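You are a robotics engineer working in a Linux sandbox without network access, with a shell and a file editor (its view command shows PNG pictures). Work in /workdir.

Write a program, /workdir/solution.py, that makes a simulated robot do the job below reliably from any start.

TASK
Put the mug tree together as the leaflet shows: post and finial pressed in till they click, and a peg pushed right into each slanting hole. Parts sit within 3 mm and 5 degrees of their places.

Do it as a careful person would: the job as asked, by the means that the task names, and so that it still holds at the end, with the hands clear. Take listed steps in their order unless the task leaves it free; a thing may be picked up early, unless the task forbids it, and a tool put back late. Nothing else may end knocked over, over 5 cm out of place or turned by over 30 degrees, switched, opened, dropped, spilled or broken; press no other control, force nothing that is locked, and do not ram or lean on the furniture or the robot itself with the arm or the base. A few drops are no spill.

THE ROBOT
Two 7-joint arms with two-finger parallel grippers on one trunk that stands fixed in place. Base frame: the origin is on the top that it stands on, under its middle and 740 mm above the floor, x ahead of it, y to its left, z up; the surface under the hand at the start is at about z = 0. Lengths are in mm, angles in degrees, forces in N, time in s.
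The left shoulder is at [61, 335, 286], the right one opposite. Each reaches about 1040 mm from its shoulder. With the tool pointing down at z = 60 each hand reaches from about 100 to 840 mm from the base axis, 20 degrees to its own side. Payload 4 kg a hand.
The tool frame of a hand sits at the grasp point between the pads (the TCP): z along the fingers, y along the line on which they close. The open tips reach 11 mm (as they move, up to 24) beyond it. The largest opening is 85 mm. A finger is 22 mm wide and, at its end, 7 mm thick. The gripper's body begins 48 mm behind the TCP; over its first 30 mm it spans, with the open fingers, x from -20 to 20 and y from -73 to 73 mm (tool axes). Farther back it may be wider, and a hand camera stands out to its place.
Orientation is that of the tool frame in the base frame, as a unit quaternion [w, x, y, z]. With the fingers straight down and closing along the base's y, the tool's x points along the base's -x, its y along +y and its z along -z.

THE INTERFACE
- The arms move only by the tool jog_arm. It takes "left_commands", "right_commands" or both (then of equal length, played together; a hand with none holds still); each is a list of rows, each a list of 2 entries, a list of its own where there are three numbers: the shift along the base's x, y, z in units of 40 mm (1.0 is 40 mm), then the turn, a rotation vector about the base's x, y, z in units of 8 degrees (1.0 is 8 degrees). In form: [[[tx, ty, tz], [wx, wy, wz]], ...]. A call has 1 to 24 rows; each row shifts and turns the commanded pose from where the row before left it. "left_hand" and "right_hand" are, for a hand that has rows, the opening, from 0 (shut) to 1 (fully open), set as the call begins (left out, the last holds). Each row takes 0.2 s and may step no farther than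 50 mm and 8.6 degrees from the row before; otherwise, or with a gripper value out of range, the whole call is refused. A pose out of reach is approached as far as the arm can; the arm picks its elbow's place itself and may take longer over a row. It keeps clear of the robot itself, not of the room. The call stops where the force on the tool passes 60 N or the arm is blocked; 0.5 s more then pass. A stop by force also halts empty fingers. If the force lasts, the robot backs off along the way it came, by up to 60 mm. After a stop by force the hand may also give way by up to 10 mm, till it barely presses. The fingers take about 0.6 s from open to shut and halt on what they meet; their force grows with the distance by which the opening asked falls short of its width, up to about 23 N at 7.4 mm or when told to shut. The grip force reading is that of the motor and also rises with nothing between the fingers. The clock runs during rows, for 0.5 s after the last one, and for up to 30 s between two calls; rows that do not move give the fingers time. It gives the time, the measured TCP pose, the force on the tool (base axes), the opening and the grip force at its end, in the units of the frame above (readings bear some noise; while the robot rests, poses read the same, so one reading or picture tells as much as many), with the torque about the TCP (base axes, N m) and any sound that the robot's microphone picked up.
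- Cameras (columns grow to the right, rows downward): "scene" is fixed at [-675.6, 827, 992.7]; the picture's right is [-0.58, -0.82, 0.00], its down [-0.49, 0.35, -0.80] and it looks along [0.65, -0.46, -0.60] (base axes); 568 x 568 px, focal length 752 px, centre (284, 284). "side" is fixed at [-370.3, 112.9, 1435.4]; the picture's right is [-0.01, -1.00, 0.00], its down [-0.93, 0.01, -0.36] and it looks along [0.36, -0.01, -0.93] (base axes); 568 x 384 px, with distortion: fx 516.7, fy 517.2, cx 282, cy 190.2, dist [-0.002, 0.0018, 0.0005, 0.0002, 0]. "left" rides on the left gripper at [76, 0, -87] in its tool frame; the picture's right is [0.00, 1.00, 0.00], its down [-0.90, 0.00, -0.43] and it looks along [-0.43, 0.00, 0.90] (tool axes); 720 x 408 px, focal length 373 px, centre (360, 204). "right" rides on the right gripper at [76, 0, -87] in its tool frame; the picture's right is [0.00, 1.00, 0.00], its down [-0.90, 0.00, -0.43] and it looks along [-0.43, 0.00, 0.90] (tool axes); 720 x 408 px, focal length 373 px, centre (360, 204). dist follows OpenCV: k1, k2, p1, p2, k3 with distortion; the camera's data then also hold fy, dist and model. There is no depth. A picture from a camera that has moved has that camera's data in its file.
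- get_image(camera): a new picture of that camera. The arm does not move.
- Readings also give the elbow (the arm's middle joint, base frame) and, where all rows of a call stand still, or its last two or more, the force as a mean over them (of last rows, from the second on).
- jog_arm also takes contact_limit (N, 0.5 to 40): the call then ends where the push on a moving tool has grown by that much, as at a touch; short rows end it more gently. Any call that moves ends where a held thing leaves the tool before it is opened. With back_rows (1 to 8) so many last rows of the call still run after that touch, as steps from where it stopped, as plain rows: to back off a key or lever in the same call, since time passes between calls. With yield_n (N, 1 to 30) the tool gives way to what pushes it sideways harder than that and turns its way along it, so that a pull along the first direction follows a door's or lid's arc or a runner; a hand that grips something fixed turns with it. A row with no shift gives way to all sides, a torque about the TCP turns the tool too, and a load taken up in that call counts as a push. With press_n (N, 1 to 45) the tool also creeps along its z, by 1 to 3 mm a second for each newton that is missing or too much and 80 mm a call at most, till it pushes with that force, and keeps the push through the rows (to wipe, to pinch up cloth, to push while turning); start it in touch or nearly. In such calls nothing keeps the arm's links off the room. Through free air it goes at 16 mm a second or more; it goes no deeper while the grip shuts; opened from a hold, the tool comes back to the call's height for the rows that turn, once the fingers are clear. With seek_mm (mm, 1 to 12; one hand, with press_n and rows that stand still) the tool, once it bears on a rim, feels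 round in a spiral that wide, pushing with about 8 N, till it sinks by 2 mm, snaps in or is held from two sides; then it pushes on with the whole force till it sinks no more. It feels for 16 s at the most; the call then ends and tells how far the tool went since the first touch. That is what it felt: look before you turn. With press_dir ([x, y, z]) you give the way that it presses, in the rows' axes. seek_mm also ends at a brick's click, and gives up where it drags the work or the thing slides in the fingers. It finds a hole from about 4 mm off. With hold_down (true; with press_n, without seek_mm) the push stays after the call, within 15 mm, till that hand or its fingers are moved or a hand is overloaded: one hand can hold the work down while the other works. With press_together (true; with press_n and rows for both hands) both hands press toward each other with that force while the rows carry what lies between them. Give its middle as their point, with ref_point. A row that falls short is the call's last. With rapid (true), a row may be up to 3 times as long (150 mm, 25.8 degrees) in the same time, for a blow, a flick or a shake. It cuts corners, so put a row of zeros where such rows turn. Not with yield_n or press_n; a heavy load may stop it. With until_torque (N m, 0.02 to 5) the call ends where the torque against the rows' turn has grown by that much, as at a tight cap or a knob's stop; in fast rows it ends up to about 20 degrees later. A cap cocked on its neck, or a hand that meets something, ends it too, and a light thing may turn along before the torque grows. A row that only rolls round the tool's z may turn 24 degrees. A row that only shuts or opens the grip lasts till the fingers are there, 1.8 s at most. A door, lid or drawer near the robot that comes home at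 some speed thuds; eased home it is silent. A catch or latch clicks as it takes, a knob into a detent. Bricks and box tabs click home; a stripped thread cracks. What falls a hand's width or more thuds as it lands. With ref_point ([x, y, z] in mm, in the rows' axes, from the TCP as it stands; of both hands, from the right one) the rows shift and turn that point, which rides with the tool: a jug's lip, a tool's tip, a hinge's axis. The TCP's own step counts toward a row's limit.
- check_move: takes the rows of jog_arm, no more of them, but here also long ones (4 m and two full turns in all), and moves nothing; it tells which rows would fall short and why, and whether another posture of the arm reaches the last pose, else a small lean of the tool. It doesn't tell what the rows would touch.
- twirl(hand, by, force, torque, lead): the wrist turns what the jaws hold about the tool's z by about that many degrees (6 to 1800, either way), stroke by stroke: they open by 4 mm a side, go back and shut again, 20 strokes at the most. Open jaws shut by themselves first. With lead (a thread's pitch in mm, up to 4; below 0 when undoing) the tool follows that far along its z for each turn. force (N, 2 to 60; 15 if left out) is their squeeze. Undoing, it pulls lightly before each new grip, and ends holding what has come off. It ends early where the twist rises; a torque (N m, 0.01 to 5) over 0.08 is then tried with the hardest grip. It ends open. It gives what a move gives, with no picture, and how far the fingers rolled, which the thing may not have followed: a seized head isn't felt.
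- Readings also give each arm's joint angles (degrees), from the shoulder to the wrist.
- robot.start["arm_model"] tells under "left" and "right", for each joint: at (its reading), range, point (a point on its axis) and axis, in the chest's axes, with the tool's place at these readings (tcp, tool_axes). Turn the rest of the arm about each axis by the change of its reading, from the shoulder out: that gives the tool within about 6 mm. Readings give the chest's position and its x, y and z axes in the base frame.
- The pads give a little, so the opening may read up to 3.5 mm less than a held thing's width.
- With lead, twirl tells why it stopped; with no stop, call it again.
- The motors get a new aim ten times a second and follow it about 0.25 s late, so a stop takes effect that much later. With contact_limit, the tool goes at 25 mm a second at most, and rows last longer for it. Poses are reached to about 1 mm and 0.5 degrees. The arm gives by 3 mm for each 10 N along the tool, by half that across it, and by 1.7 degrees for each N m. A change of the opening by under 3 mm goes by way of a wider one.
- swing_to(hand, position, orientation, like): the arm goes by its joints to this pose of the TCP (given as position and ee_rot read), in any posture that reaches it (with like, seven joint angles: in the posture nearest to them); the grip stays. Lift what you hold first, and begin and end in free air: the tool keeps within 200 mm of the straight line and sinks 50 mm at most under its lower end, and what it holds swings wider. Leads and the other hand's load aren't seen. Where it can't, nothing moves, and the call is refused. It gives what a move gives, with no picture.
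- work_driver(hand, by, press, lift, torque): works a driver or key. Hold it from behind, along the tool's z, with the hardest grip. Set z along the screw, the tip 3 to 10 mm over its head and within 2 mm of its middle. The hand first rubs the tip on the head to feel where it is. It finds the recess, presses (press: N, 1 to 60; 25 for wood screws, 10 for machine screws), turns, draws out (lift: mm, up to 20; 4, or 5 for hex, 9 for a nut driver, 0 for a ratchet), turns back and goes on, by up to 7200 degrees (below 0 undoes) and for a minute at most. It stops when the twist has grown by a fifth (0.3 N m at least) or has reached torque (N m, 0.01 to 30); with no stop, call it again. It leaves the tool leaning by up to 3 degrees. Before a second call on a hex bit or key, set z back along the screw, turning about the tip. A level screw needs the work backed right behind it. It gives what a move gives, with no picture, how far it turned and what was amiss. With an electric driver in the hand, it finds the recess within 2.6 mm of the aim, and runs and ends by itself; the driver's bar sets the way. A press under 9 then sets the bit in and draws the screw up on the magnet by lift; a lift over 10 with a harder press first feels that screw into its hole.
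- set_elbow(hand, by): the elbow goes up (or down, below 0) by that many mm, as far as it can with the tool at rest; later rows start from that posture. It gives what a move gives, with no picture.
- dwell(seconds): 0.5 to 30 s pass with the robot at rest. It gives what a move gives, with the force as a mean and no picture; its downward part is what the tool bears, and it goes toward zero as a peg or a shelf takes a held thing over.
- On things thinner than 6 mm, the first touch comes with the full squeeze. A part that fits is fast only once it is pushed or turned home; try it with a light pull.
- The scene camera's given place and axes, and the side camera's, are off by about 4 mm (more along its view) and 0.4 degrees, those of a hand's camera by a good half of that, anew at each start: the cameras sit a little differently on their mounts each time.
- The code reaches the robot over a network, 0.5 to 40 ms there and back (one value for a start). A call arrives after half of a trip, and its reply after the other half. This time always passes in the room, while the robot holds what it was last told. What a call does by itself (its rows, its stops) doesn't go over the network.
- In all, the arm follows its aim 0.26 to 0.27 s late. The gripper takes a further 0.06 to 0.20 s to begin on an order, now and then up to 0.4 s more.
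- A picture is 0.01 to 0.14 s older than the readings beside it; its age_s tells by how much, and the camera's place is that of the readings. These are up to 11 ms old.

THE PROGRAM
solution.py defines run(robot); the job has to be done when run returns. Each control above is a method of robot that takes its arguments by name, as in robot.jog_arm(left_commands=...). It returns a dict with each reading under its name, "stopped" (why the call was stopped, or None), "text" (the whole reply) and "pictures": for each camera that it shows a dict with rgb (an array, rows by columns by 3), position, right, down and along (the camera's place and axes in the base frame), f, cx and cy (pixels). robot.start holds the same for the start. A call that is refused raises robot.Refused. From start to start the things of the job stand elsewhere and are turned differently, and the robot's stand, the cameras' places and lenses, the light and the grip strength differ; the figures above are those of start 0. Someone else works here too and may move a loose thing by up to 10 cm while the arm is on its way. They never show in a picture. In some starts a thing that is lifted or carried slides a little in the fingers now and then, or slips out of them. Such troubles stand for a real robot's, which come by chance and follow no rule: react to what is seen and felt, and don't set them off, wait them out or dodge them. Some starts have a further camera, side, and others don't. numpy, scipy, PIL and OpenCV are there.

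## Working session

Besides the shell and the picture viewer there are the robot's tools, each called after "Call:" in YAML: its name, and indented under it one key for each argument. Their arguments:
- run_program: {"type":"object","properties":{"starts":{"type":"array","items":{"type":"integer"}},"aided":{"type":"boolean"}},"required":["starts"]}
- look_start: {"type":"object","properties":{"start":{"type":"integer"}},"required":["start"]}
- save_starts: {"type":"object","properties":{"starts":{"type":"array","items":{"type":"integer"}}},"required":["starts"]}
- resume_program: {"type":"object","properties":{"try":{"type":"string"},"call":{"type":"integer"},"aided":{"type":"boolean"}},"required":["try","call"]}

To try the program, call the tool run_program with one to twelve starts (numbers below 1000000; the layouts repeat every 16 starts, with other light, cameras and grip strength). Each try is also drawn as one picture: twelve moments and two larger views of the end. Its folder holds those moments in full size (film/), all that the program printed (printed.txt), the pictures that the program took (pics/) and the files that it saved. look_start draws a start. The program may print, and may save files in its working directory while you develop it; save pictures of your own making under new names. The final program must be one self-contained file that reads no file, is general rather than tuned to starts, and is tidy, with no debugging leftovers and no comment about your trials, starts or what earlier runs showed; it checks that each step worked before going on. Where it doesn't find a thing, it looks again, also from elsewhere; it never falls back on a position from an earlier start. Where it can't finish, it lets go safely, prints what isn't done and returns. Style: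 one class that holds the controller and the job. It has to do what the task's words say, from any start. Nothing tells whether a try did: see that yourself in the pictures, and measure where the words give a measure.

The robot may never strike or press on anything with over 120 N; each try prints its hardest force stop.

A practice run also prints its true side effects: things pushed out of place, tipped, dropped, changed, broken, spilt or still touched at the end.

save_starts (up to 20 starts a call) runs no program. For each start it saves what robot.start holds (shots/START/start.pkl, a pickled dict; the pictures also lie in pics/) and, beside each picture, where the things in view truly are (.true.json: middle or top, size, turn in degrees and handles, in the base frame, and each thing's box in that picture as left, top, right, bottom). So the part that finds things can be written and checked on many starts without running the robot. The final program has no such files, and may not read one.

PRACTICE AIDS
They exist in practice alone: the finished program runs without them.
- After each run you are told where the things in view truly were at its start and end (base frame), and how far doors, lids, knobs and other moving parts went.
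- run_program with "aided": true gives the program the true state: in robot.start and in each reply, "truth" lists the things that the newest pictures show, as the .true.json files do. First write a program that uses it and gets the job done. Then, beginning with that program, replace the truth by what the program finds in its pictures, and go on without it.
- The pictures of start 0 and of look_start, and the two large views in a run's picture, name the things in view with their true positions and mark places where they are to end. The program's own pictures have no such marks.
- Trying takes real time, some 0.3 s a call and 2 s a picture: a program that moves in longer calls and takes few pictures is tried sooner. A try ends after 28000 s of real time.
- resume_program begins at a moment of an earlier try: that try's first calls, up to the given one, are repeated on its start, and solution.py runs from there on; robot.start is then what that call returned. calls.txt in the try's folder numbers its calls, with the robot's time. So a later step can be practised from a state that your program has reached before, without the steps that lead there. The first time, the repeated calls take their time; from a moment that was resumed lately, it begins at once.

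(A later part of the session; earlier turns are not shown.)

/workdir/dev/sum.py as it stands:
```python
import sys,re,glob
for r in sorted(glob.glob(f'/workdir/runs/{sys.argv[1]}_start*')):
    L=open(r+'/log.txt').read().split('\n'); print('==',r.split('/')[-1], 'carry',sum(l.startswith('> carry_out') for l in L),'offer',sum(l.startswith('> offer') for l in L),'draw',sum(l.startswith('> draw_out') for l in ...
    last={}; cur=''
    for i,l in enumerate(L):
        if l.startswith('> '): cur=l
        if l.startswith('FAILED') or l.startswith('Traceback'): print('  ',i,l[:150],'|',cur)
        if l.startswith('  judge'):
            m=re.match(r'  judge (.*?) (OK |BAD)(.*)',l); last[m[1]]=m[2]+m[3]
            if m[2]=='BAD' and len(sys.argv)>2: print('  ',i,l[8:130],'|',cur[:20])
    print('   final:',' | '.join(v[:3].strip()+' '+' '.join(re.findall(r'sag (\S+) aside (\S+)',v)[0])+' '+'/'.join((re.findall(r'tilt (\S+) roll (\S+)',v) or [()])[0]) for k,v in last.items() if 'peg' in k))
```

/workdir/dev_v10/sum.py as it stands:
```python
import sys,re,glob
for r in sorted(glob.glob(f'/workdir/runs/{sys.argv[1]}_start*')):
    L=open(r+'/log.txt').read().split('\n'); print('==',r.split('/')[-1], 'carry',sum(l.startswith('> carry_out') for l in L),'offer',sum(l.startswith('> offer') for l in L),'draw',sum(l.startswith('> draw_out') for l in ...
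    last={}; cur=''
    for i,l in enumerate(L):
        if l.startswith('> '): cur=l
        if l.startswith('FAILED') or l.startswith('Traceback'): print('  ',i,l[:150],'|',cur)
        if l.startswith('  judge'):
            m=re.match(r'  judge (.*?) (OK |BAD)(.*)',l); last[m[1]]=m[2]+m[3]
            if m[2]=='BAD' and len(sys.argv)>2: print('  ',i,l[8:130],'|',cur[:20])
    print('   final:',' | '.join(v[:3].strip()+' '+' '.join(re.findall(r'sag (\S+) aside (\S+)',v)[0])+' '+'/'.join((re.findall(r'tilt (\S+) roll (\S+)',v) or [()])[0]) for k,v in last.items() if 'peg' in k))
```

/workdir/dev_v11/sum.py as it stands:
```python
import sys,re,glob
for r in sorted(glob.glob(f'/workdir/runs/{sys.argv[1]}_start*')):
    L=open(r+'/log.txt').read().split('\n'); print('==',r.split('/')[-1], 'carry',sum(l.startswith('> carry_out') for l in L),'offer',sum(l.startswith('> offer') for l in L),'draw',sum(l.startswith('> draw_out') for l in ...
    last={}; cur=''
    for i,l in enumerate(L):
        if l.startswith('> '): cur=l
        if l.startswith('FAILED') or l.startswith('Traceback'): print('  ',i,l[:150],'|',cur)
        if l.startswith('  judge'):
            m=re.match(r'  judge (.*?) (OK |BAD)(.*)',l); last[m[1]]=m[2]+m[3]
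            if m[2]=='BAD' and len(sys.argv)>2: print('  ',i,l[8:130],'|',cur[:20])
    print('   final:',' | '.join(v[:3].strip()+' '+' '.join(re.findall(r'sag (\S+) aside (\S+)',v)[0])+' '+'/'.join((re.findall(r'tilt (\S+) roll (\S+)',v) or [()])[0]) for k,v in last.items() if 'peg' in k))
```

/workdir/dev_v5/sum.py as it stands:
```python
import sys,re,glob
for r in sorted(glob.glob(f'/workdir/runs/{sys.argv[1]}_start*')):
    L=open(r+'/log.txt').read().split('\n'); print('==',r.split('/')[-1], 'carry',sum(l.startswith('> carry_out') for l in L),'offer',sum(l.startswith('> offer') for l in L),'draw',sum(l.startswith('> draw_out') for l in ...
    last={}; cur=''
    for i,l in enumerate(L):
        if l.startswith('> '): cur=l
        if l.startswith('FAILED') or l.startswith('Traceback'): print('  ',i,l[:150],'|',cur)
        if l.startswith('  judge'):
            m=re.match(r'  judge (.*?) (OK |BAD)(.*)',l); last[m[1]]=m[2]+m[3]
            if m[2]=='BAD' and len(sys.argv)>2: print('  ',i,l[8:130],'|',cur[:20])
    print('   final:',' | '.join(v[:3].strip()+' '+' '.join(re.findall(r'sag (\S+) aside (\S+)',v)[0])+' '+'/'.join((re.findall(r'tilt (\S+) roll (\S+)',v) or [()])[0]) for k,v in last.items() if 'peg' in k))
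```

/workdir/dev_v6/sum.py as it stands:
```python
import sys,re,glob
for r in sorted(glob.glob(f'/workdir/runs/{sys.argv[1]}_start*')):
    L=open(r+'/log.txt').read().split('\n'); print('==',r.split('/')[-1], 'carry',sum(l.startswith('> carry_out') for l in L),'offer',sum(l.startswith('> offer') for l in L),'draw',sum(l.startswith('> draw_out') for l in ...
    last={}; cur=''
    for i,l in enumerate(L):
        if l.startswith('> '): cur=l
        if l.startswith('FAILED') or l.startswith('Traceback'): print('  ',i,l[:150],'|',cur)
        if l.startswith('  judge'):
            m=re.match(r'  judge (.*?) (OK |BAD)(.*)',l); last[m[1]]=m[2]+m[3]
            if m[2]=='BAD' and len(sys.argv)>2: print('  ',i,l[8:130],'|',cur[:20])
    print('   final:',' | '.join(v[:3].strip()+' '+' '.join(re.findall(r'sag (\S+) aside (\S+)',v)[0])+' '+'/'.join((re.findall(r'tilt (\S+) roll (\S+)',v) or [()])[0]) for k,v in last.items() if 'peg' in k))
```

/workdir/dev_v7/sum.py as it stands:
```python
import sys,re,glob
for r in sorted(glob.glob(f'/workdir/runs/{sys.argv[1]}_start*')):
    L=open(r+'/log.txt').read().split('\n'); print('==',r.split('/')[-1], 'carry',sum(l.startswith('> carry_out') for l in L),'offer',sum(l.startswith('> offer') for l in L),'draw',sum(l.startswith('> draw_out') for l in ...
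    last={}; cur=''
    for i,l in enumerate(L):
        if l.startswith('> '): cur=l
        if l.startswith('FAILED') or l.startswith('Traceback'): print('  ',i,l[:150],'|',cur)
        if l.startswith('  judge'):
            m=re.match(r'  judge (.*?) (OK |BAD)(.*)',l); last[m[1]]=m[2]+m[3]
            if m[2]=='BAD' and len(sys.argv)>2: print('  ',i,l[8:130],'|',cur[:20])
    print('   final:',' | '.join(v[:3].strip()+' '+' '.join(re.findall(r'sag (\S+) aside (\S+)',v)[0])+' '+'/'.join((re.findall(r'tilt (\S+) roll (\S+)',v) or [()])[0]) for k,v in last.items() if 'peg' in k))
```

Call:
run_program:
  starts: [40000,40001,40002,40003,40004,40005,40006,40007,40012,40013,40014,40015]

```text
start 40000: the program ran to its end; ended at 643 s after 399 calls; force stops 0; side effects: none; picture: runs/056_start40000/film.png
truly, at the start (base frame, mm): mug tree foot middle [175.0, 17.0, 11.0], turned 95.0 degrees; maple peg middle [3.0, 221.0, 45.0], turned -81.0 degrees; maple peg middle [11.0, 167.0, 45.0], turned -81.0 degrees; maple peg middle [57.0, 229.0, 45.0], turned -81.0 degrees; maple peg middle [65.0, 176.0, 45.0], turned -81.0 degrees; maple peg middle [111.0, 238.0, 45.0], turned -81.0 degrees; maple peg middle [120.0, 184.0, 45.0], turned -81.0 degrees; mug tree post middle [232.0, -262.0, 120.0], turned 161.0 degrees; maple finial middle [0.0, -144.0, 24.0], turned -46.0 degrees; leaflet middle [427.0, -17.0, 133.0], turned -83.0 degrees; leaflet middle [447.0, 570.0, 133.0], turned -90.0 degrees; purple pen blank middle [255.0, 720.0, 44.0], turned -90.0 degrees; yellow pen blank middle [255.0, 420.0, 40.0], turned -90.0 degrees; post board middle [128.0, -130.0, 9.0], turned -90.0 degrees; end bushing middle [207.0, 420.0, 27.0],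 turned -90.0 degrees; left peg board middle [183.0, 720.0, 20.0], turned -90.0 degrees
truly, at the end (base frame, mm): mug tree foot middle [174.0, 15.0, 11.0], turned 95.0 degrees; maple peg middle [171.0, -27.0, 165.0], turned 174.0 degrees; maple peg middle [139.0, 40.0, 219.0], turned -126.0 degrees; maple peg middle [209.0, -9.0, 219.0], turned 72.0 degrees; maple peg middle [178.0, 58.0, 165.0], turned -170.0 degrees; maple peg middle [136.0, -4.0, 111.0], turned -48.0 degrees; maple peg middle [213.0, 34.0, 111.0], turned -156.0 degrees; mug tree post middle [174.0, 15.0, 126.0], turned -154.0 degrees; maple finial middle [174.0, 15.0, 260.0], turned -5.0 degrees; leaflet middle [447.0, 570.0, 133.0], turned -90.0 degrees; yellow pen blank middle [255.0, 420.0, 40.0], turned -90.0 degrees; end bushing middle [207.0, 420.0, 27.0], turned -90.0 degrees; black spacer middle [159.0, 420.0, 25.0], turned -90.0 degrees; right peg board middle [183.0, 420.0, 20.0], turned -90.0 degrees
The mug tree is put together.

start 40001: the program ran to its end; ended at 699 s after 437 calls; force stops 0; side effects: none; picture: runs/056_start40001/film.png
truly, at the start (base frame, mm): mug tree foot middle [238.0, 18.0, 11.0], turned 88.0 degrees; maple peg middle [-2.0, 160.0, 45.0], turned -80.0 degrees; maple peg middle [7.0, 107.0, 45.0], turned -80.0 degrees; maple peg middle [52.0, 170.0, 45.0], turned -80.0 degrees; maple peg middle [61.0, 117.0, 45.0], turned -80.0 degrees; maple peg middle [106.0, 179.0, 45.0], turned -80.0 degrees; maple peg middle [115.0, 126.0, 45.0], turned -80.0 degrees; mug tree post middle [249.0, -107.0, 120.0], turned 127.0 degrees; maple finial middle [17.0, -127.0, 32.0], turned -86.0 degrees; leaflet middle [446.0, -40.0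, 133.0], turned -84.0 degrees; leaflet middle [447.0, 570.0, 133.0], turned -90.0 degrees; yellow pen blank middle [255.0, 420.0, 40.0], turned -90.0 degrees; end bushing middle [207.0, 420.0, 27.0], turned -90.0 degrees; purple pen blank middle [255.0, 720.0, 44.0], turned -90.0 degrees; right peg board middle [183.0, 420.0, 20.0], turned -90.0 degrees; black spacer middle [159.0, 420.0, 25.0], turned -90.0 degrees
truly, at the end (base frame, mm): mug tree foot middle [241.0, 18.0, 11.0], turned 68.0 degrees; maple peg middle [205.0, -4.0, 219.0], turned -41.0 degrees; maple peg middle [277.0, 41.0, 219.0], turned 79.0 degrees; maple peg middle [203.0, 38.0, 165.0], turned -76.0 degrees; maple peg middle [243.0, -25.0, 111.0], turned 2.0 degrees; maple peg middle [278.0, -3.0, 165.0], turned -77.0 degrees; maple peg middle [240.0, 61.0, 111.0], turned -135.0 degrees; mug tree post middle [241.0, 18.0, 126.0], turned 92.0 degrees; maple finial middle [241.0, 18.0, 260.0], turned -39.0 degrees; leaflet middle [447.0, 570.0, 133.0], turned -90.0 degrees; yellow pen blank middle [255.0, 420.0, 40.0], turned -90.0 degrees; end bushing middle [207.0, 420.0, 27.0], turned -90.0 degrees; black spacer middle [159.0, 420.0, 25.0], turned -90.0 degrees; purple pen blank middle [255.0, 720.0, 44.0], turned -90.0 degrees; right peg board middle [183.0, 420.0, 20.0], turned -90.0 degrees
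The mug tree is put together.

start 40002: the program ran to its end; ended at 643 s after 384 calls; force stops 0; side effects: none; picture: runs/056_start40002/film.png
truly, at the start (base frame, mm): mug tree foot middle [172.0, 40.0, 11.0], turned -71.0 degrees; maple peg middle [158.0, 284.0, 45.0], turned -98.0 degrees; maple peg middle [150.0, 230.0, 45.0], turned -98.0 degrees; maple peg middle [212.0, 276.0, 45.0], turned -98.0 degrees; maple peg middle [205.0, 223.0, 45.0], turned -98.0 degrees; maple peg middle [267.0, 268.0, 45.0], turned -98.0 degrees; maple peg middle [259.0, 215.0, 45.0], turned -98.0 degrees; mug tree post middle [269.0, -228.0, 120.0], turned -71.0 degrees; maple finial middle [33.0, -187.0, 32.0], turned -64.0 degrees; leaflet middle [491.0, 38.0, 133.0], turned -79.0 degrees; leaflet middle [447.0, 570.0, 133.0], turned -90.0 degrees; purple pen blank middle [255.0, 720.0, 44.0], turned -90.0 degrees; dowel board middle [208.0, 249.0, 9.0], turned -98.0 degrees; left peg board middle [183.0, 720.0, 20.0], turned -90.0 degrees; yellow pen blank middle [255.0, 420.0, 40.0], turned -90.0 degrees; end bushing middle [207.0, 420.0, 27.0], turned -90.0 degrees
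truly, at the end (base frame, mm): mug tree foot middle [174.0, 40.0, 11.0], turned -71.0 degrees; maple peg middle [176.0, -3.0, 219.0], turned 3.0 degrees; maple peg middle [171.0, 82.0, 219.0], turned -134.0 degrees; maple peg middle [138.0, 17.0, 165.0], turned -40.0 degrees; maple peg middle [135.0, 59.0, 111.0], turned -74.0 degrees; maple peg middle [210.0, 63.0, 165.0], turned 165.0 degrees; maple peg middle [212.0, 20.0, 111.0], turned 64.0 degrees; mug tree post middle [174.0, 40.0, 126.0], turned -26.0 degrees; maple finial middle [174.0, 40.0, 260.0], turned -47.0 degrees; yellow pen blank middle [255.0, 420.0, 40.0], turned -90.0 degrees; leaflet middle [447.0, 570.0, 133.0], turned -90.0 degrees; end bushing middle [207.0, 420.0, 27.0], turned -90.0 degrees; black spacer middle [159.0, 420.0, 25.0], turned -90.0 degrees; nylon washer middle [111.0, 420.0, 29.0], turned -90.0 degrees; purple pen blank middle [255.0, 720.0, 44.0], turned -90.0 degrees; right peg board middle [183.0, 420.0, 20.0], turned -90.0 degrees
The mug tree is put together.

start 40003: the program ran to its end; ended at 788 s after 456 calls; force stops 0; side effects: none; picture: runs/056_start40003/film.png
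truly, at the start (base frame, mm): mug tree foot middle [202.0, 56.0, 11.0], turned 14.0 degrees; maple peg middle [179.0, 243.0, 45.0], turned -84.0 degrees; maple peg middle [184.0, 189.0, 45.0], turned -84.0 degrees; maple peg middle [234.0, 249.0, 45.0], turned -84.0 degrees; maple peg middle [239.0, 195.0, 45.0], turned -84.0 degrees; maple peg middle [288.0, 254.0, 45.0], turned -84.0 degrees; maple peg middle [294.0, 201.0, 45.0], turned -84.0 degrees; mug tree post middle [350.0, 47.0, 20.0], turned 175.0 degrees; maple finial middle [123.0, -179.0, 32.0], turned -68.0 degrees; leaflet middle [471.0, 118.0, 133.0], turned -96.0 degrees; leaflet middle [447.0, 570.0, 133.0], turned -90.0 degrees; dowel board middle [236.0, 222.0, 9.0], turned -84.0 degrees; post board middle [165.0, -163.0, 9.0], turned -68.0 degrees; yellow pen blank middle [255.0, 420.0, 40.0], turned -90.0 degrees; end bushing middle [207.0, 420.0, 27.0], turned -90.0 degrees; knurled mandrel nut middle [198.0, 345.0, 8.0], turned -90.0 degrees
truly, at the end (base frame, mm): mug tree foot middle [203.0, 55.0, 11.0], turned 14.0 degrees; maple peg middle [165.0, 36.0, 219.0], turned -82.0 degrees; maple peg middle [242.0, 74.0, 219.0], turned 115.0 degrees; maple peg middle [168.0, 79.0, 165.0], turned -85.0 degrees; maple peg middle [238.0, 31.0, 165.0], turned 71.0 degrees; maple peg middle [201.0, 13.0, 111.0], turned 13.0 degrees; maple peg middle [207.0, 98.0, 111.0], turned -23.0 degrees; mug tree post middle [203.0, 55.0, 126.0], turned -94.0 degrees; maple finial middle [203.0, 55.0, 260.0], turned -58.0 degrees; leaflet middle [447.0, 570.0, 133.0], turned -90.0 degrees; yellow pen blank middle [255.0, 420.0, 40.0], turned -90.0 degrees; end bushing middle [207.0, 420.0, 27.0],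 turned -90.0 degrees; purple pen blank middle [255.0, 720.0, 44.0], turned -90.0 degrees
The mug tree is put together.

start 40004: the program ran to its end; ended at 633 s after 387 calls; force stops 0; side effects: none; picture: runs/056_start40004/film.png
truly, at the start (base frame, mm): mug tree foot middle [189.0, 7.0, 11.0], turned 172.0 degrees; maple peg middle [124.0, 214.0, 45.0], turned -101.0 degrees; maple peg middle [113.0, 161.0, 45.0], turned -101.0 degrees; maple peg middle [178.0, 203.0, 45.0], turned -101.0 degrees; maple peg middle [167.0, 150.0, 45.0], turned -101.0 degrees; maple peg middle [232.0, 192.0, 45.0], turned -101.0 degrees; maple peg middle [221.0, 139.0, 45.0], turned -101.0 degrees; mug tree post middle [263.0, -209.0, 120.0], turned 148.0 degrees; maple finial middle [68.0, -145.0, 32.0], turned -113.0 degrees; leaflet middle [470.0, 116.0, 133.0], turned -83.0 degrees; leaflet middle [447.0, 570.0, 133.0], turned -90.0 degrees; yellow pen blank middle [255.0, 420.0, 40.0], turned -90.0 degrees; end bushing middle [207.0, 420.0, 27.0], turned -90.0 degrees; knurled mandrel nut middle [198.0, 345.0, 8.0], turned -90.0 degrees; right peg board middle [183.0, 420.0, 20.0], turned -90.0 degrees; black spacer middle [159.0, 420.0, 25.0], turned -90.0 degrees
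truly, at the end (base frame, mm): mug tree foot middle [192.0, 9.0, 11.0], turned 171.0 degrees; maple peg middle [182.0, 50.0, 219.0], turned -150.0 degrees; maple peg middle [201.0, -34.0, 220.0], turned 150.0 degrees; maple peg middle [160.0, -20.0, 165.0], turned -29.0 degrees; maple peg middle [223.0, 38.0, 165.0], turned 150.0 degrees; maple peg middle [151.0, 22.0, 111.0], turned -66.0 degrees; maple peg middle [232.0, -4.0, 111.0], turned 164.0 degrees; mug tree post middle [192.0, 9.0, 126.0], turned 163.0 degrees; maple finial middle [192.0, 9.0, 260.0], turned -116.0 degrees; leaflet middle [447.0, 570.0, 133.0], turned -90.0 degrees; yellow pen blank middle [255.0, 420.0, 40.0], turned -90.0 degrees; end bushing middle [207.0, 420.0, 27.0], turned -90.0 degrees; black spacer middle [159.0, 420.0, 25.0], turned -90.0 degrees; right peg board middle [183.0, 420.0, 20.0], turned -90.0 degrees
The mug tree is put together.

start 40005: the program ran to its end; ended at 704 s after 419 calls; force stops 0; side effects: none; picture: runs/056_start40005/film.png
truly, at the start (base frame, mm): mug tree foot middle [245.0, 37.0, 11.0], turned 96.0 degrees; maple peg middle [-3.0, 163.0, 45.0], turned -81.0 degrees; maple peg middle [5.0, 109.0, 45.0], turned -81.0 degrees; maple peg middle [51.0, 171.0, 45.0], turned -81.0 degrees; maple peg middle [60.0, 118.0, 45.0], turned -81.0 degrees; maple peg middle [106.0, 179.0, 45.0], turned -81.0 degrees; maple peg middle [114.0, 126.0, 45.0], turned -81.0 degrees; mug tree post middle [159.0, 18.0, 20.0], turned 0.0 degrees; maple finial middle [194.0, -158.0, 32.0], turned -80.0 degrees; leaflet middle [457.0, 58.0, 133.0], turned -93.0 degrees; leaflet middle [447.0, 570.0, 133.0], turned -90.0 degrees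; yellow pen blank middle [255.0, 420.0, 40.0], turned -90.0 degrees; post board middle [238.0, -149.0, 9.0], turned -80.0 degrees; end bushing middle [207.0, 420.0, 27.0], turned -90.0 degrees; knurled mandrel nut middle [198.0, 345.0, 8.0], turned -90.0 degrees; right peg board middle [183.0, 420.0, 20.0], turned -90.0 degrees
truly, at the end (base frame, mm): mug tree foot middle [246.0, 34.0, 11.0], turned 156.0 degrees; maple peg middle [277.0, 5.0, 219.0], turned 88.0 degrees; maple peg middle [215.0, 63.0, 219.0], turned 64.0 degrees; maple peg middle [256.0, 75.0, 165.0], turned -57.0 degrees; maple peg middle [236.0, -9.0, 166.0], turned -55.0 degrees; maple peg middle [205.0, 20.0, 111.0], turned -74.0 degrees; maple peg middle [287.0, 46.0, 111.0], turned -164.0 degrees; mug tree post middle [246.0, 34.0, 126.0], turned 17.0 degrees; maple finial middle [246.0, 34.0, 260.0], turned -167.0 degrees; leaflet middle [447.0, 570.0, 133.0], turned -90.0 degrees; yellow pen blank middle [255.0, 420.0, 40.0], turned -90.0 degrees; end bushing middle [207.0, 420.0, 27.0], turned -90.0 degrees; black spacer middle [159.0, 420.0, 25.0], turned -90.0 degrees
The mug tree is put together.

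start 40006: the program ran to its end; ended at 659 s after 404 calls; force stops 0; side effects: none; picture: runs/056_start40006/film.png
truly, at the start (base frame, mm): mug tree foot middle [162.0, 46.0, 11.0], turned -166.0 degrees; maple peg middle [158.0, 252.0, 45.0], turned -90.0 degrees; maple peg middle [158.0, 198.0, 45.0], turned -90.0 degrees; maple peg middle [213.0, 252.0, 45.0], turned -90.0 degrees; maple peg middle [213.0, 198.0, 45.0], turned -90.0 degrees; maple peg middle [268.0, 252.0, 45.0], turned -90.0 degrees; maple peg middle [268.0, 198.0, 45.0], turned -90.0 degrees; mug tree post middle [133.0, -224.0, 120.0], turned -23.0 degrees; maple finial middle [0.0, -238.0, 24.0], turned 141.0 degrees; leaflet middle [465.0, 43.0, 133.0], turned -86.0 degrees; leaflet middle [447.0, 570.0, 133.0], turned -90.0 degrees; yellow pen blank middle [255.0, 420.0, 40.0], turned -90.0 degrees; end bushing middle [207.0, 420.0, 27.0], turned -90.0 degrees; right peg board middle [183.0, 420.0, 20.0], turned -90.0 degrees; knurled mandrel nut middle [198.0, 345.0, 8.0], turned -90.0 degrees; dowel board middle [213.0, 225.0, 9.0], turned -90.0 degrees
truly, at the end (base frame, mm): mug tree foot middle [167.0, 40.0, 11.0], turned -166.0 degrees; maple peg middle [206.0, 58.0, 219.0], turned 158.0 degrees; maple peg middle [201.0, 14.0, 165.0], turned -144.0 degrees; maple peg middle [128.0, 24.0, 219.0], turned -51.0 degrees; maple peg middle [161.0, -2.0, 111.0], turned -7.0 degrees; maple peg middle [134.0, 67.0, 165.0], turned -88.0 degrees; maple peg middle [173.0, 83.0, 111.0], turned -48.0 degrees; mug tree post middle [167.0, 40.0, 126.0], turned -98.0 degrees; maple finial middle [167.0, 40.0, 260.0], turned -152.0 degrees; leaflet middle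 [447.0, 570.0, 133.0], turned -90.0 degrees; yellow pen blank middle [255.0, 420.0, 40.0], turned -90.0 degrees; end bushing middle [207.0, 420.0, 27.0], turned -90.0 degrees
The mug tree is put together.

start 40007: the program ran to its end; ended at 657 s after 404 calls; force stops 0; side effects: none; picture: runs/056_start40007/film.png
truly, at the start (base frame, mm): mug tree foot middle [223.0, 22.0, 11.0], turned 92.0 degrees; maple peg middle [143.0, 245.0, 45.0], turned -107.0 degrees; maple peg middle [127.0, 193.0, 45.0], turned -107.0 degrees; maple peg middle [195.0, 230.0, 45.0], turned -107.0 degrees; maple peg middle [180.0, 178.0, 45.0], turned -107.0 degrees; maple peg middle [248.0, 214.0, 45.0], turned -107.0 degrees; maple peg middle [233.0, 162.0, 45.0], turned -107.0 degrees; mug tree post middle [239.0, -106.0, 120.0], turned -92.0 degrees; maple finial middle [181.0, -219.0, 24.0], turned 99.0 degrees; leaflet middle [472.0, -40.0, 133.0], turned -81.0 degrees; leaflet middle [447.0, 570.0, 133.0], turned -90.0 degrees; yellow pen blank middle [255.0, 420.0, 40.0], turned -90.0 degrees; post board middle [128.0, -130.0, 9.0], turned -90.0 degrees; end bushing middle [207.0, 420.0, 27.0], turned -90.0 degrees; dowel board middle [188.0, 204.0, 9.0], turned -107.0 degrees; knurled mandrel nut middle [198.0, 345.0, 8.0], turned -90.0 degrees
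truly, at the end (base frame, mm): mug tree foot middle [223.0, 22.0, 11.0], turned 42.0 degrees; maple peg middle [219.0, -21.0, 166.0], turned 39.0 degrees; maple peg middle [257.0, -4.0, 219.0], turned 36.0 degrees; maple peg middle [188.0, 47.0, 219.0], turned -144.0 degrees; maple peg middle [228.0, 64.0, 165.0], turned -146.0 degrees; maple peg middle [184.0, 5.0, 111.0], turned -66.0 degrees; maple peg middle [262.0, 39.0, 111.0], turned 130.0 degrees; mug tree post middle [223.0, 22.0, 126.0], turned -156.0 degrees; maple finial middle [223.0, 22.0, 260.0], turned 109.0 degrees; leaflet middle [447.0, 570.0, 133.0], turned -90.0 degrees; yellow pen blank middle [255.0, 420.0, 40.0], turned -90.0 degrees; end bushing middle [207.0, 420.0, 27.0], turned -90.0 degrees; black spacer middle [159.0, 420.0, 25.0], turned -90.0 degrees; purple pen blank middle [255.0, 720.0, 44.0], turned -90.0 degrees; right peg board middle [183.0, 420.0, 20.0], turned -90.0 degrees
The mug tree is put together.

start 40012: the program ran to its end; ended at 691 s after 420 calls; force stops 0; side effects: none; picture: runs/056_start40012/film.png
truly, at the start (base frame, mm): mug tree foot middle [206.0, 32.0, 11.0], turned -108.0 degrees; maple peg middle [169.0, 222.0, 45.0], turned -82.0 degrees; maple peg middle [176.0, 169.0, 45.0], turned -82.0 degrees; maple peg middle [223.0, 230.0, 45.0], turned -82.0 degrees; maple peg middle [231.0, 177.0, 45.0], turned -82.0 degrees; maple peg middle [277.0, 238.0, 45.0], turned -82.0 degrees; maple peg middle [285.0, 184.0, 45.0], turned -82.0 degrees; mug tree post middle [256.0, -152.0, 120.0], turned -147.0 degrees; maple finial middle [26.0, -145.0, 32.0], turned -97.0 degrees; leaflet middle [495.0, 57.0, 133.0], turned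 -94.0 degrees; leaflet middle [447.0, 570.0, 133.0], turned -90.0 degrees; yellow pen blank middle [255.0, 420.0, 40.0], turned -90.0 degrees; end bushing middle [207.0, 420.0, 27.0], turned -90.0 degrees; right peg board middle [183.0, 420.0, 20.0], turned -90.0 degrees; black spacer middle [159.0, 420.0, 25.0], turned -90.0 degrees; knurled mandrel nut middle [198.0, 345.0, 8.0], turned -90.0 degrees
truly, at the end (base frame, mm): mug tree foot middle [206.0, 33.0, 11.0], turned -128.0 degrees; maple peg middle [170.0, 57.0, 219.0], turned -142.0 degrees; maple peg middle [243.0, 11.0, 219.0], turned -79.0 degrees; maple peg middle [205.0, -9.0, 165.0], turned 137.0 degrees; maple peg middle [208.0, 76.0, 165.0], turned -94.0 degrees; maple peg middle [169.0, 13.0, 111.0], turned -61.0 degrees; maple peg middle [244.0, 53.0, 111.0], turned 162.0 degrees; mug tree post middle [206.0, 33.0, 126.0], turned -152.0 degrees; maple finial middle [206.0, 33.0, 260.0], turned -54.0 degrees; leaflet middle [447.0, 570.0, 133.0], turned -90.0 degrees; yellow pen blank middle [255.0, 420.0, 40.0], turned -90.0 degrees; end bushing middle [207.0, 420.0, 27.0], turned -90.0 degrees; purple pen blank middle [255.0, 720.0, 44.0], turned -90.0 degrees; black spacer middle [159.0, 420.0, 25.0], turned -90.0 degrees
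The mug tree is put together.

start 40013: the program ran to its end; ended at 710 s after 473 calls; force stops 0; side effects: none; picture: runs/056_start40013/film.png
truly, at the start (base frame, mm): mug tree foot middle [171.0, 25.0, 11.0], turned 51.0 degrees; maple peg middle [183.0, 283.0, 45.0], turned -111.0 degrees; maple peg middle [164.0, 233.0, 45.0], turned -111.0 degrees; maple peg middle [234.0, 264.0, 45.0], turned -111.0 degrees; maple peg middle [215.0, 213.0, 45.0], turned -111.0 degrees; maple peg middle [286.0, 244.0, 45.0], turned -111.0 degrees; maple peg middle [266.0, 194.0, 45.0], turned -111.0 degrees; mug tree post middle [278.0, -158.0, 120.0], turned -16.0 degrees; maple finial middle [54.0, -138.0, 32.0], turned -97.0 degrees; leaflet middle [447.0, 570.0, 133.0], turned -90.0 degrees; leaflet middle [473.0, 60.0, 133.0], turned -100.0 degrees; purple pen blank middle [255.0, 720.0, 44.0], turned -90.0 degrees; dowel board middle [225.0, 238.0, 9.0], turned -111.0 degrees; left peg board middle [183.0, 720.0, 20.0], turned -90.0 degrees; end bushing middle [207.0, 420.0, 27.0], turned -90.0 degrees; right peg board middle [183.0, 420.0, 20.0], turned -90.0 degrees
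truly, at the end (base frame, mm): mug tree foot middle [171.0, 22.0, 11.0], turned 90.0 degrees; maple peg middle [177.0, -21.0, 220.0], turned 7.0 degrees; maple peg middle [132.0, 38.0, 111.0], turned 27.0 degrees; maple peg middle [166.0, 65.0, 219.0], turned -132.0 degrees; maple peg middle [137.0, -4.0, 165.0], turned -36.0 degrees; maple peg middle [205.0, 49.0, 165.0], turned 168.0 degrees; maple peg middle [211.0, 7.0, 111.0], turned 52.0 degrees; mug tree post middle [171.0, 22.0, 126.0], turned -21.0 degrees; maple finial middle [171.0, 22.0, 260.0], turned -75.0 degrees; leaflet middle [447.0, 570.0, 133.0], turned -90.0 degrees; end bushing middle [207.0, 420.0, 27.0], turned -90.0 degrees; black spacer middle [159.0, 420.0, 25.0], turned -90.0 degrees; purple pen blank middle [255.0, 720.0, 44.0], turned -90.0 degrees
The mug tree is put together.

start 40014: the program ran to its end; ended at 662 s after 424 calls; force stops 0; side effects: none; picture: runs/056_start40014/film.png
truly, at the start (base frame, mm): mug tree foot middle [158.0, 12.0, 11.0], turned 73.0 degrees; maple peg middle [136.0, 263.0, 45.0], turned -94.0 degrees; maple peg middle [132.0, 209.0, 45.0], turned -94.0 degrees; maple peg middle [191.0, 259.0, 45.0], turned -94.0 degrees; maple peg middle [187.0, 205.0, 45.0], turned -94.0 degrees; maple peg middle [245.0, 255.0, 45.0], turned -94.0 degrees; maple peg middle [241.0, 201.0, 45.0], turned -94.0 degrees; mug tree post middle [183.0, -170.0, 122.0], turned -93.0 degrees; maple finial middle [103.0, -166.0, 32.0], turned -93.0 degrees; leaflet middle [397.0, 570.0, 133.0], turned -90.0 degrees; leaflet middle [442.0, 64.0, 133.0], turned -94.0 degrees; yellow pen blank middle [205.0, 420.0, 40.0], turned -90.0 degrees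; end bushing middle [157.0, 420.0, 27.0], turned -90.0 degrees; dowel board middle [189.0, 232.0, 9.0], turned -94.0 degrees; left peg board middle [133.0, 720.0, 20.0], turned -90.0 degrees; right peg board middle [133.0, 420.0, 20.0], turned -90.0 degrees
truly, at the end (base frame, mm): mug tree foot middle [160.0, 14.0, 11.0], turned 153.0 degrees; maple peg middle [159.0, 56.0, 219.0], turned -135.0 degrees; maple peg middle [162.0, -29.0, 219.0], turned -15.0 degrees; maple peg middle [197.0, 36.0, 165.0], turned 139.0 degrees; maple peg middle [124.0, -9.0, 165.0], turned -42.0 degrees; maple peg middle [198.0, -6.0, 111.0], turned 45.0 degrees; maple peg middle [123.0, 34.0, 111.0], turned -76.0 degrees; mug tree post middle [160.0, 14.0, 126.0], turned -28.0 degrees; maple finial middle [160.0, 14.0, 260.0], turned -76.0 degrees; leaflet middle [397.0, 570.0, 133.0], turned -90.0 degrees; yellow pen blank middle [205.0, 420.0, 40.0], turned -90.0 degrees; end bushing middle [157.0, 420.0, 27.0], turned -90.0 degrees; black spacer middle [109.0, 420.0, 25.0], turned -90.0 degrees; right peg board middle [133.0, 420.0, 20.0], turned -90.0 degrees; nylon washer middle [61.0, 420.0, 29.0], turned -90.0 degrees; purple pen blank middle [205.0, 720.0, 44.0], turned -90.0 degrees
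The mug tree is put together.

start 40015: the program ran to its end; ended at 694 s after 407 calls; force stops 0; side effects: none; picture: runs/056_start40015/film.png
truly, at the start (base frame, mm): mug tree foot middle [205.0, -441.0, 11.0], turned -22.0 degrees; maple peg middle [148.0, -241.0, 45.0], turned -78.0 degrees; maple peg middle [159.0, -293.0, 45.0], turned -78.0 degrees; maple peg middle [202.0, -229.0, 45.0], turned -78.0 degrees; maple peg middle [213.0, -282.0, 45.0], turned -78.0 degrees; maple peg middle [255.0, -218.0, 45.0], turned -78.0 degrees; maple peg middle [267.0, -270.0, 45.0], turned -78.0 degrees; mug tree post middle [214.0, -722.0, 120.0], turned 105.0 degrees; maple finial middle [114.0, -778.0, 24.0], turned -180.0 degrees; leaflet middle [449.0, -496.0, 133.0], turned -80.0 degrees; leaflet middle [447.0, 70.0, 133.0], turned -90.0 degrees; yellow pen blank middle [255.0, -80.0, 40.0], turned -90.0 degrees; end bushing middle [207.0, -80.0, 27.0], turned -90.0 degrees; knurled mandrel nut middle [198.0, -155.0, 8.0], turned -90.0 degrees
truly, at the end (base frame, mm): mug tree foot middle [205.0, -441.0, 11.0], turned -92.0 degrees; maple peg middle [190.0, -401.0, 219.0], turned -119.0 degrees; maple peg middle [221.0, -481.0, 219.0], turned 5.0 degrees; maple peg middle [233.0, -409.0, 165.0], turned 155.0 degrees; maple peg middle [178.0, -474.0, 165.0], turned -40.0 degrees; maple peg middle [248.0, -448.0, 111.0], turned 99.0 degrees; maple peg middle [163.0, -433.0, 111.0], turned 170.0 degrees; mug tree post middle [205.0, -441.0, 126.0], turned -10.0 degrees; maple finial middle [205.0, -441.0, 260.0], turned -145.0 degrees; leaflet middle [447.0, 70.0, 133.0], turned -90.0 degrees; yellow pen blank middle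 [255.0, -80.0, 40.0], turned -90.0 degrees; end bushing middle [207.0, -80.0, 27.0], turned -90.0 degrees; purple pen blank middle [255.0, 220.0, 44.0], turned -90.0 degrees; black spacer middle [159.0, -80.0, 25.0], turned -90.0 degrees; nylon washer middle [111.0, -80.0, 29.0], turned -90.0 degrees; right peg board middle [183.0, -80.0, 20.0], turned -90.0 degrees
The mug tree is put together.
```

View /workdir/runs/056_start40013/film.png

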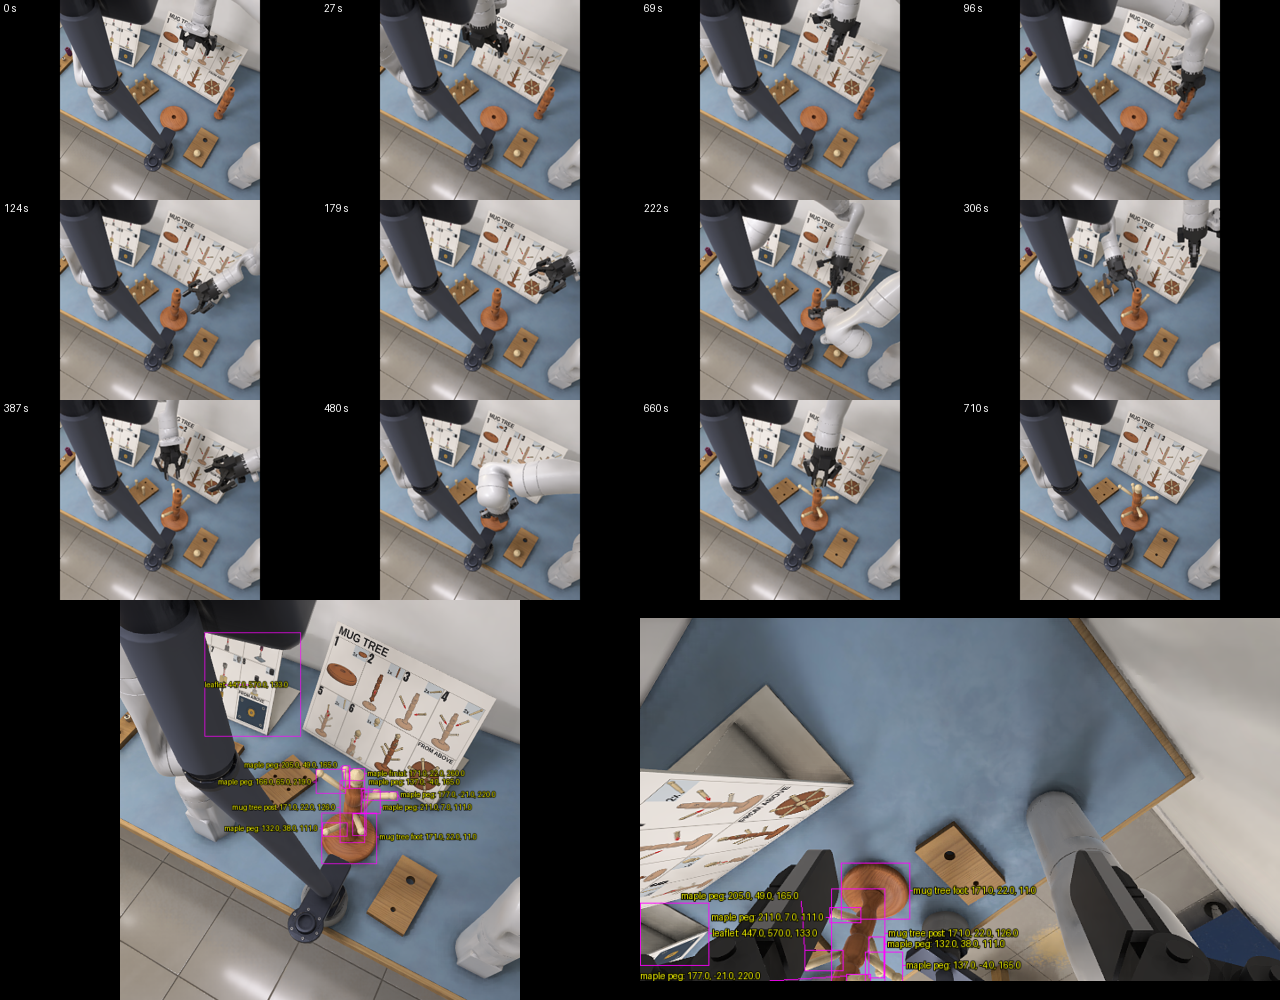

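```bash
cd /workdir && for d in runs/056_*; do echo $d $(wc -l < $d/calls.txt) "click:" $(grep -ci click $d/calls.txt) "thud:" $(grep -ci thud $d/calls.txt); done; ls runs/056_start40013; head -5 runs/056_start40013/calls.txt; python3 dev/sum.py 055 | tail -40
```

```text
runs/056_start40000 399 click: 0 thud: 0
runs/056_start40001 435 click: 0 thud: 0
runs/056_start40002 384 click: 0 thud: 0
runs/056_start40003 454 click: 0 thud: 0
runs/056_start40004 387 click: 0 thud: 0
runs/056_start40005 418 click: 0 thud: 0
runs/056_start40006 404 click: 0 thud: 0
runs/056_start40007 404 click: 0 thud: 0
runs/056_start40012 418 click: 0 thud: 0
runs/056_start40013 473 click: 0 thud: 0
runs/056_start40014 424 click: 0 thud: 0
runs/056_start40015 407 click: 0 thud: 0
calls.txt
film
film.png
pics
printed.txt
solution.py
1 1.4 s jog_arm
2 2.5 s jog_arm
3 7.1 s swing_to
4 11.7 s swing_to
5 12.7 s dwell
== 055_start107 carry 8 offer 8 draw 0 survey 1 inspect 3 [' 684.3797614574432 33.21291926 []']
   final: OK 3.48 -0.76  | OK 3.31 -0.35  | OK 3.58 +0.85  | OK 3.54 -0.29  | OK 3.29 -0.56  | OK 3.52 -0.10 
== 055_start114 carry 8 offer 8 draw 0 survey 1 inspect 3 [' 672.8941648006439 33.608804122 []']
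   final: OK 3.43 -0.65  | OK 3.25 -0.33  | OK 3.43 +0.71  | OK 3.65 +0.70  | OK 3.44 -0.84  | OK 3.59 +0.60 
== 055_start30002 carry 8 offer 9 draw 1 survey 1 inspect 4 [' 769.6780757904053 39.590685363 []']
   final: OK 3.38 -0.09  | OK 3.40 -1.16  | OK 3.29 +0.56  | OK 3.42 +0.23  | OK 3.50 -0.32  | OK 3.25 -0.68 
== 055_start31000 carry 8 offer 9 draw 1 survey 1 inspect 4 [' 782.2323276996613 36.892084621 []']
   final: OK 3.19 +0.23  | OK 3.43 +0.21  | OK 3.40 +1.63  | OK 3.52 +0.08  | OK 3.46 -0.49  | OK 3.35 -0.52 
== 055_start31001 carry 12 offer 11 draw 3 survey 3 inspect 6 [' 1039.047390460968 70.744487414 []']
   50 FAILED fetch the post has slipped out of the fingers | > fetch post call 40 t=78.4
   638 FAILED fetch the finial is not where it was | > fetch finial call 499 t=798.2
   final: OK 3.32 +0.34  | OK 3.67 -0.89  | OK 3.38 +1.34  | OK 3.35 +1.15  | OK 3.40 -0.65  | OK 3.64 -0.94 
== 055_start31003 carry 8 offer 8 draw 0 survey 1 inspect 3 [' 684.5782849788666 33.460456835 []']
   final: OK 3.48 -0.02  | OK 3.33 +0.52  | OK 3.51 +0.23  | OK 3.50 +1.00  | OK 3.63 -1.65  | OK 3.33 -0.87 
== 055_start31005 carry 8 offer 8 draw 0 survey 1 inspect 4 [' 716.1047365665436 35.310009841 []']
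   final: OK 3.92 -1.25  | OK 3.41 +0.51  | OK 3.37 +0.59  | OK 3.49 +0.56  | OK 3.69 -0.21  | OK 3.57 +0.22 
== 055_start31006 carry 10 offer 9 draw 0 survey 2 inspect 6 [' 883.3867056369781 53.981448001 []']
   255 FAILED offer the peg has slipped out of the fingers | > offer left middle peg 1 call 200 t=332.7
   final: OK 3.44 -0.71  | OK 3.53 -0.21  | OK 3.39 +1.11  | OK 3.45 +1.01  | OK 3.56 +0.28  | OK 3.49 -0.32 
== 055_start31008 carry 8 offer 9 draw 1 survey 1 inspect 4 [' 748.4972794055939 41.987680949 []']
   final: OK 3.22 -0.68  | OK 4.01 +0.39  | OK 3.21 +0.53  | OK 3.43 +0.77  | OK 3.40 -0.43  | OK 3.12 +0.05 
== 055_start31009 carry 8 offer 8 draw 0 survey 1 inspect 3 [' 709.606484413147 33.829816953 []']
   final: OK 3.36 -0.26  | OK 3.43 -0.64  | OK 3.24 +0.76  | OK 3.47 -0.02  | OK 3.57 -0.09  | OK 3.70 -0.15 
== 055_start31010 carry 8 offer 9 draw 1 survey 1 inspect 3 [' 718.6858069896698 34.970812951 []']
   final: OK 3.55 +0.66  | OK 3.14 +0.61  | OK 3.51 +0.89  | OK 3.55 -0.41  | OK 3.61 -0.47  | OK 3.54 -0.12 
== 055_start31011 carry 8 offer 8 draw 0 survey 1 inspect 3 [' 723.9421224594116 35.210603152 []']
   final: OK 3.42 -0.21  | OK 3.58 +0.57  | OK 3.16 +0.52  | OK 3.32 -0.02  | OK 3.18 -0.48  | OK 3.44 -0.02 
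```

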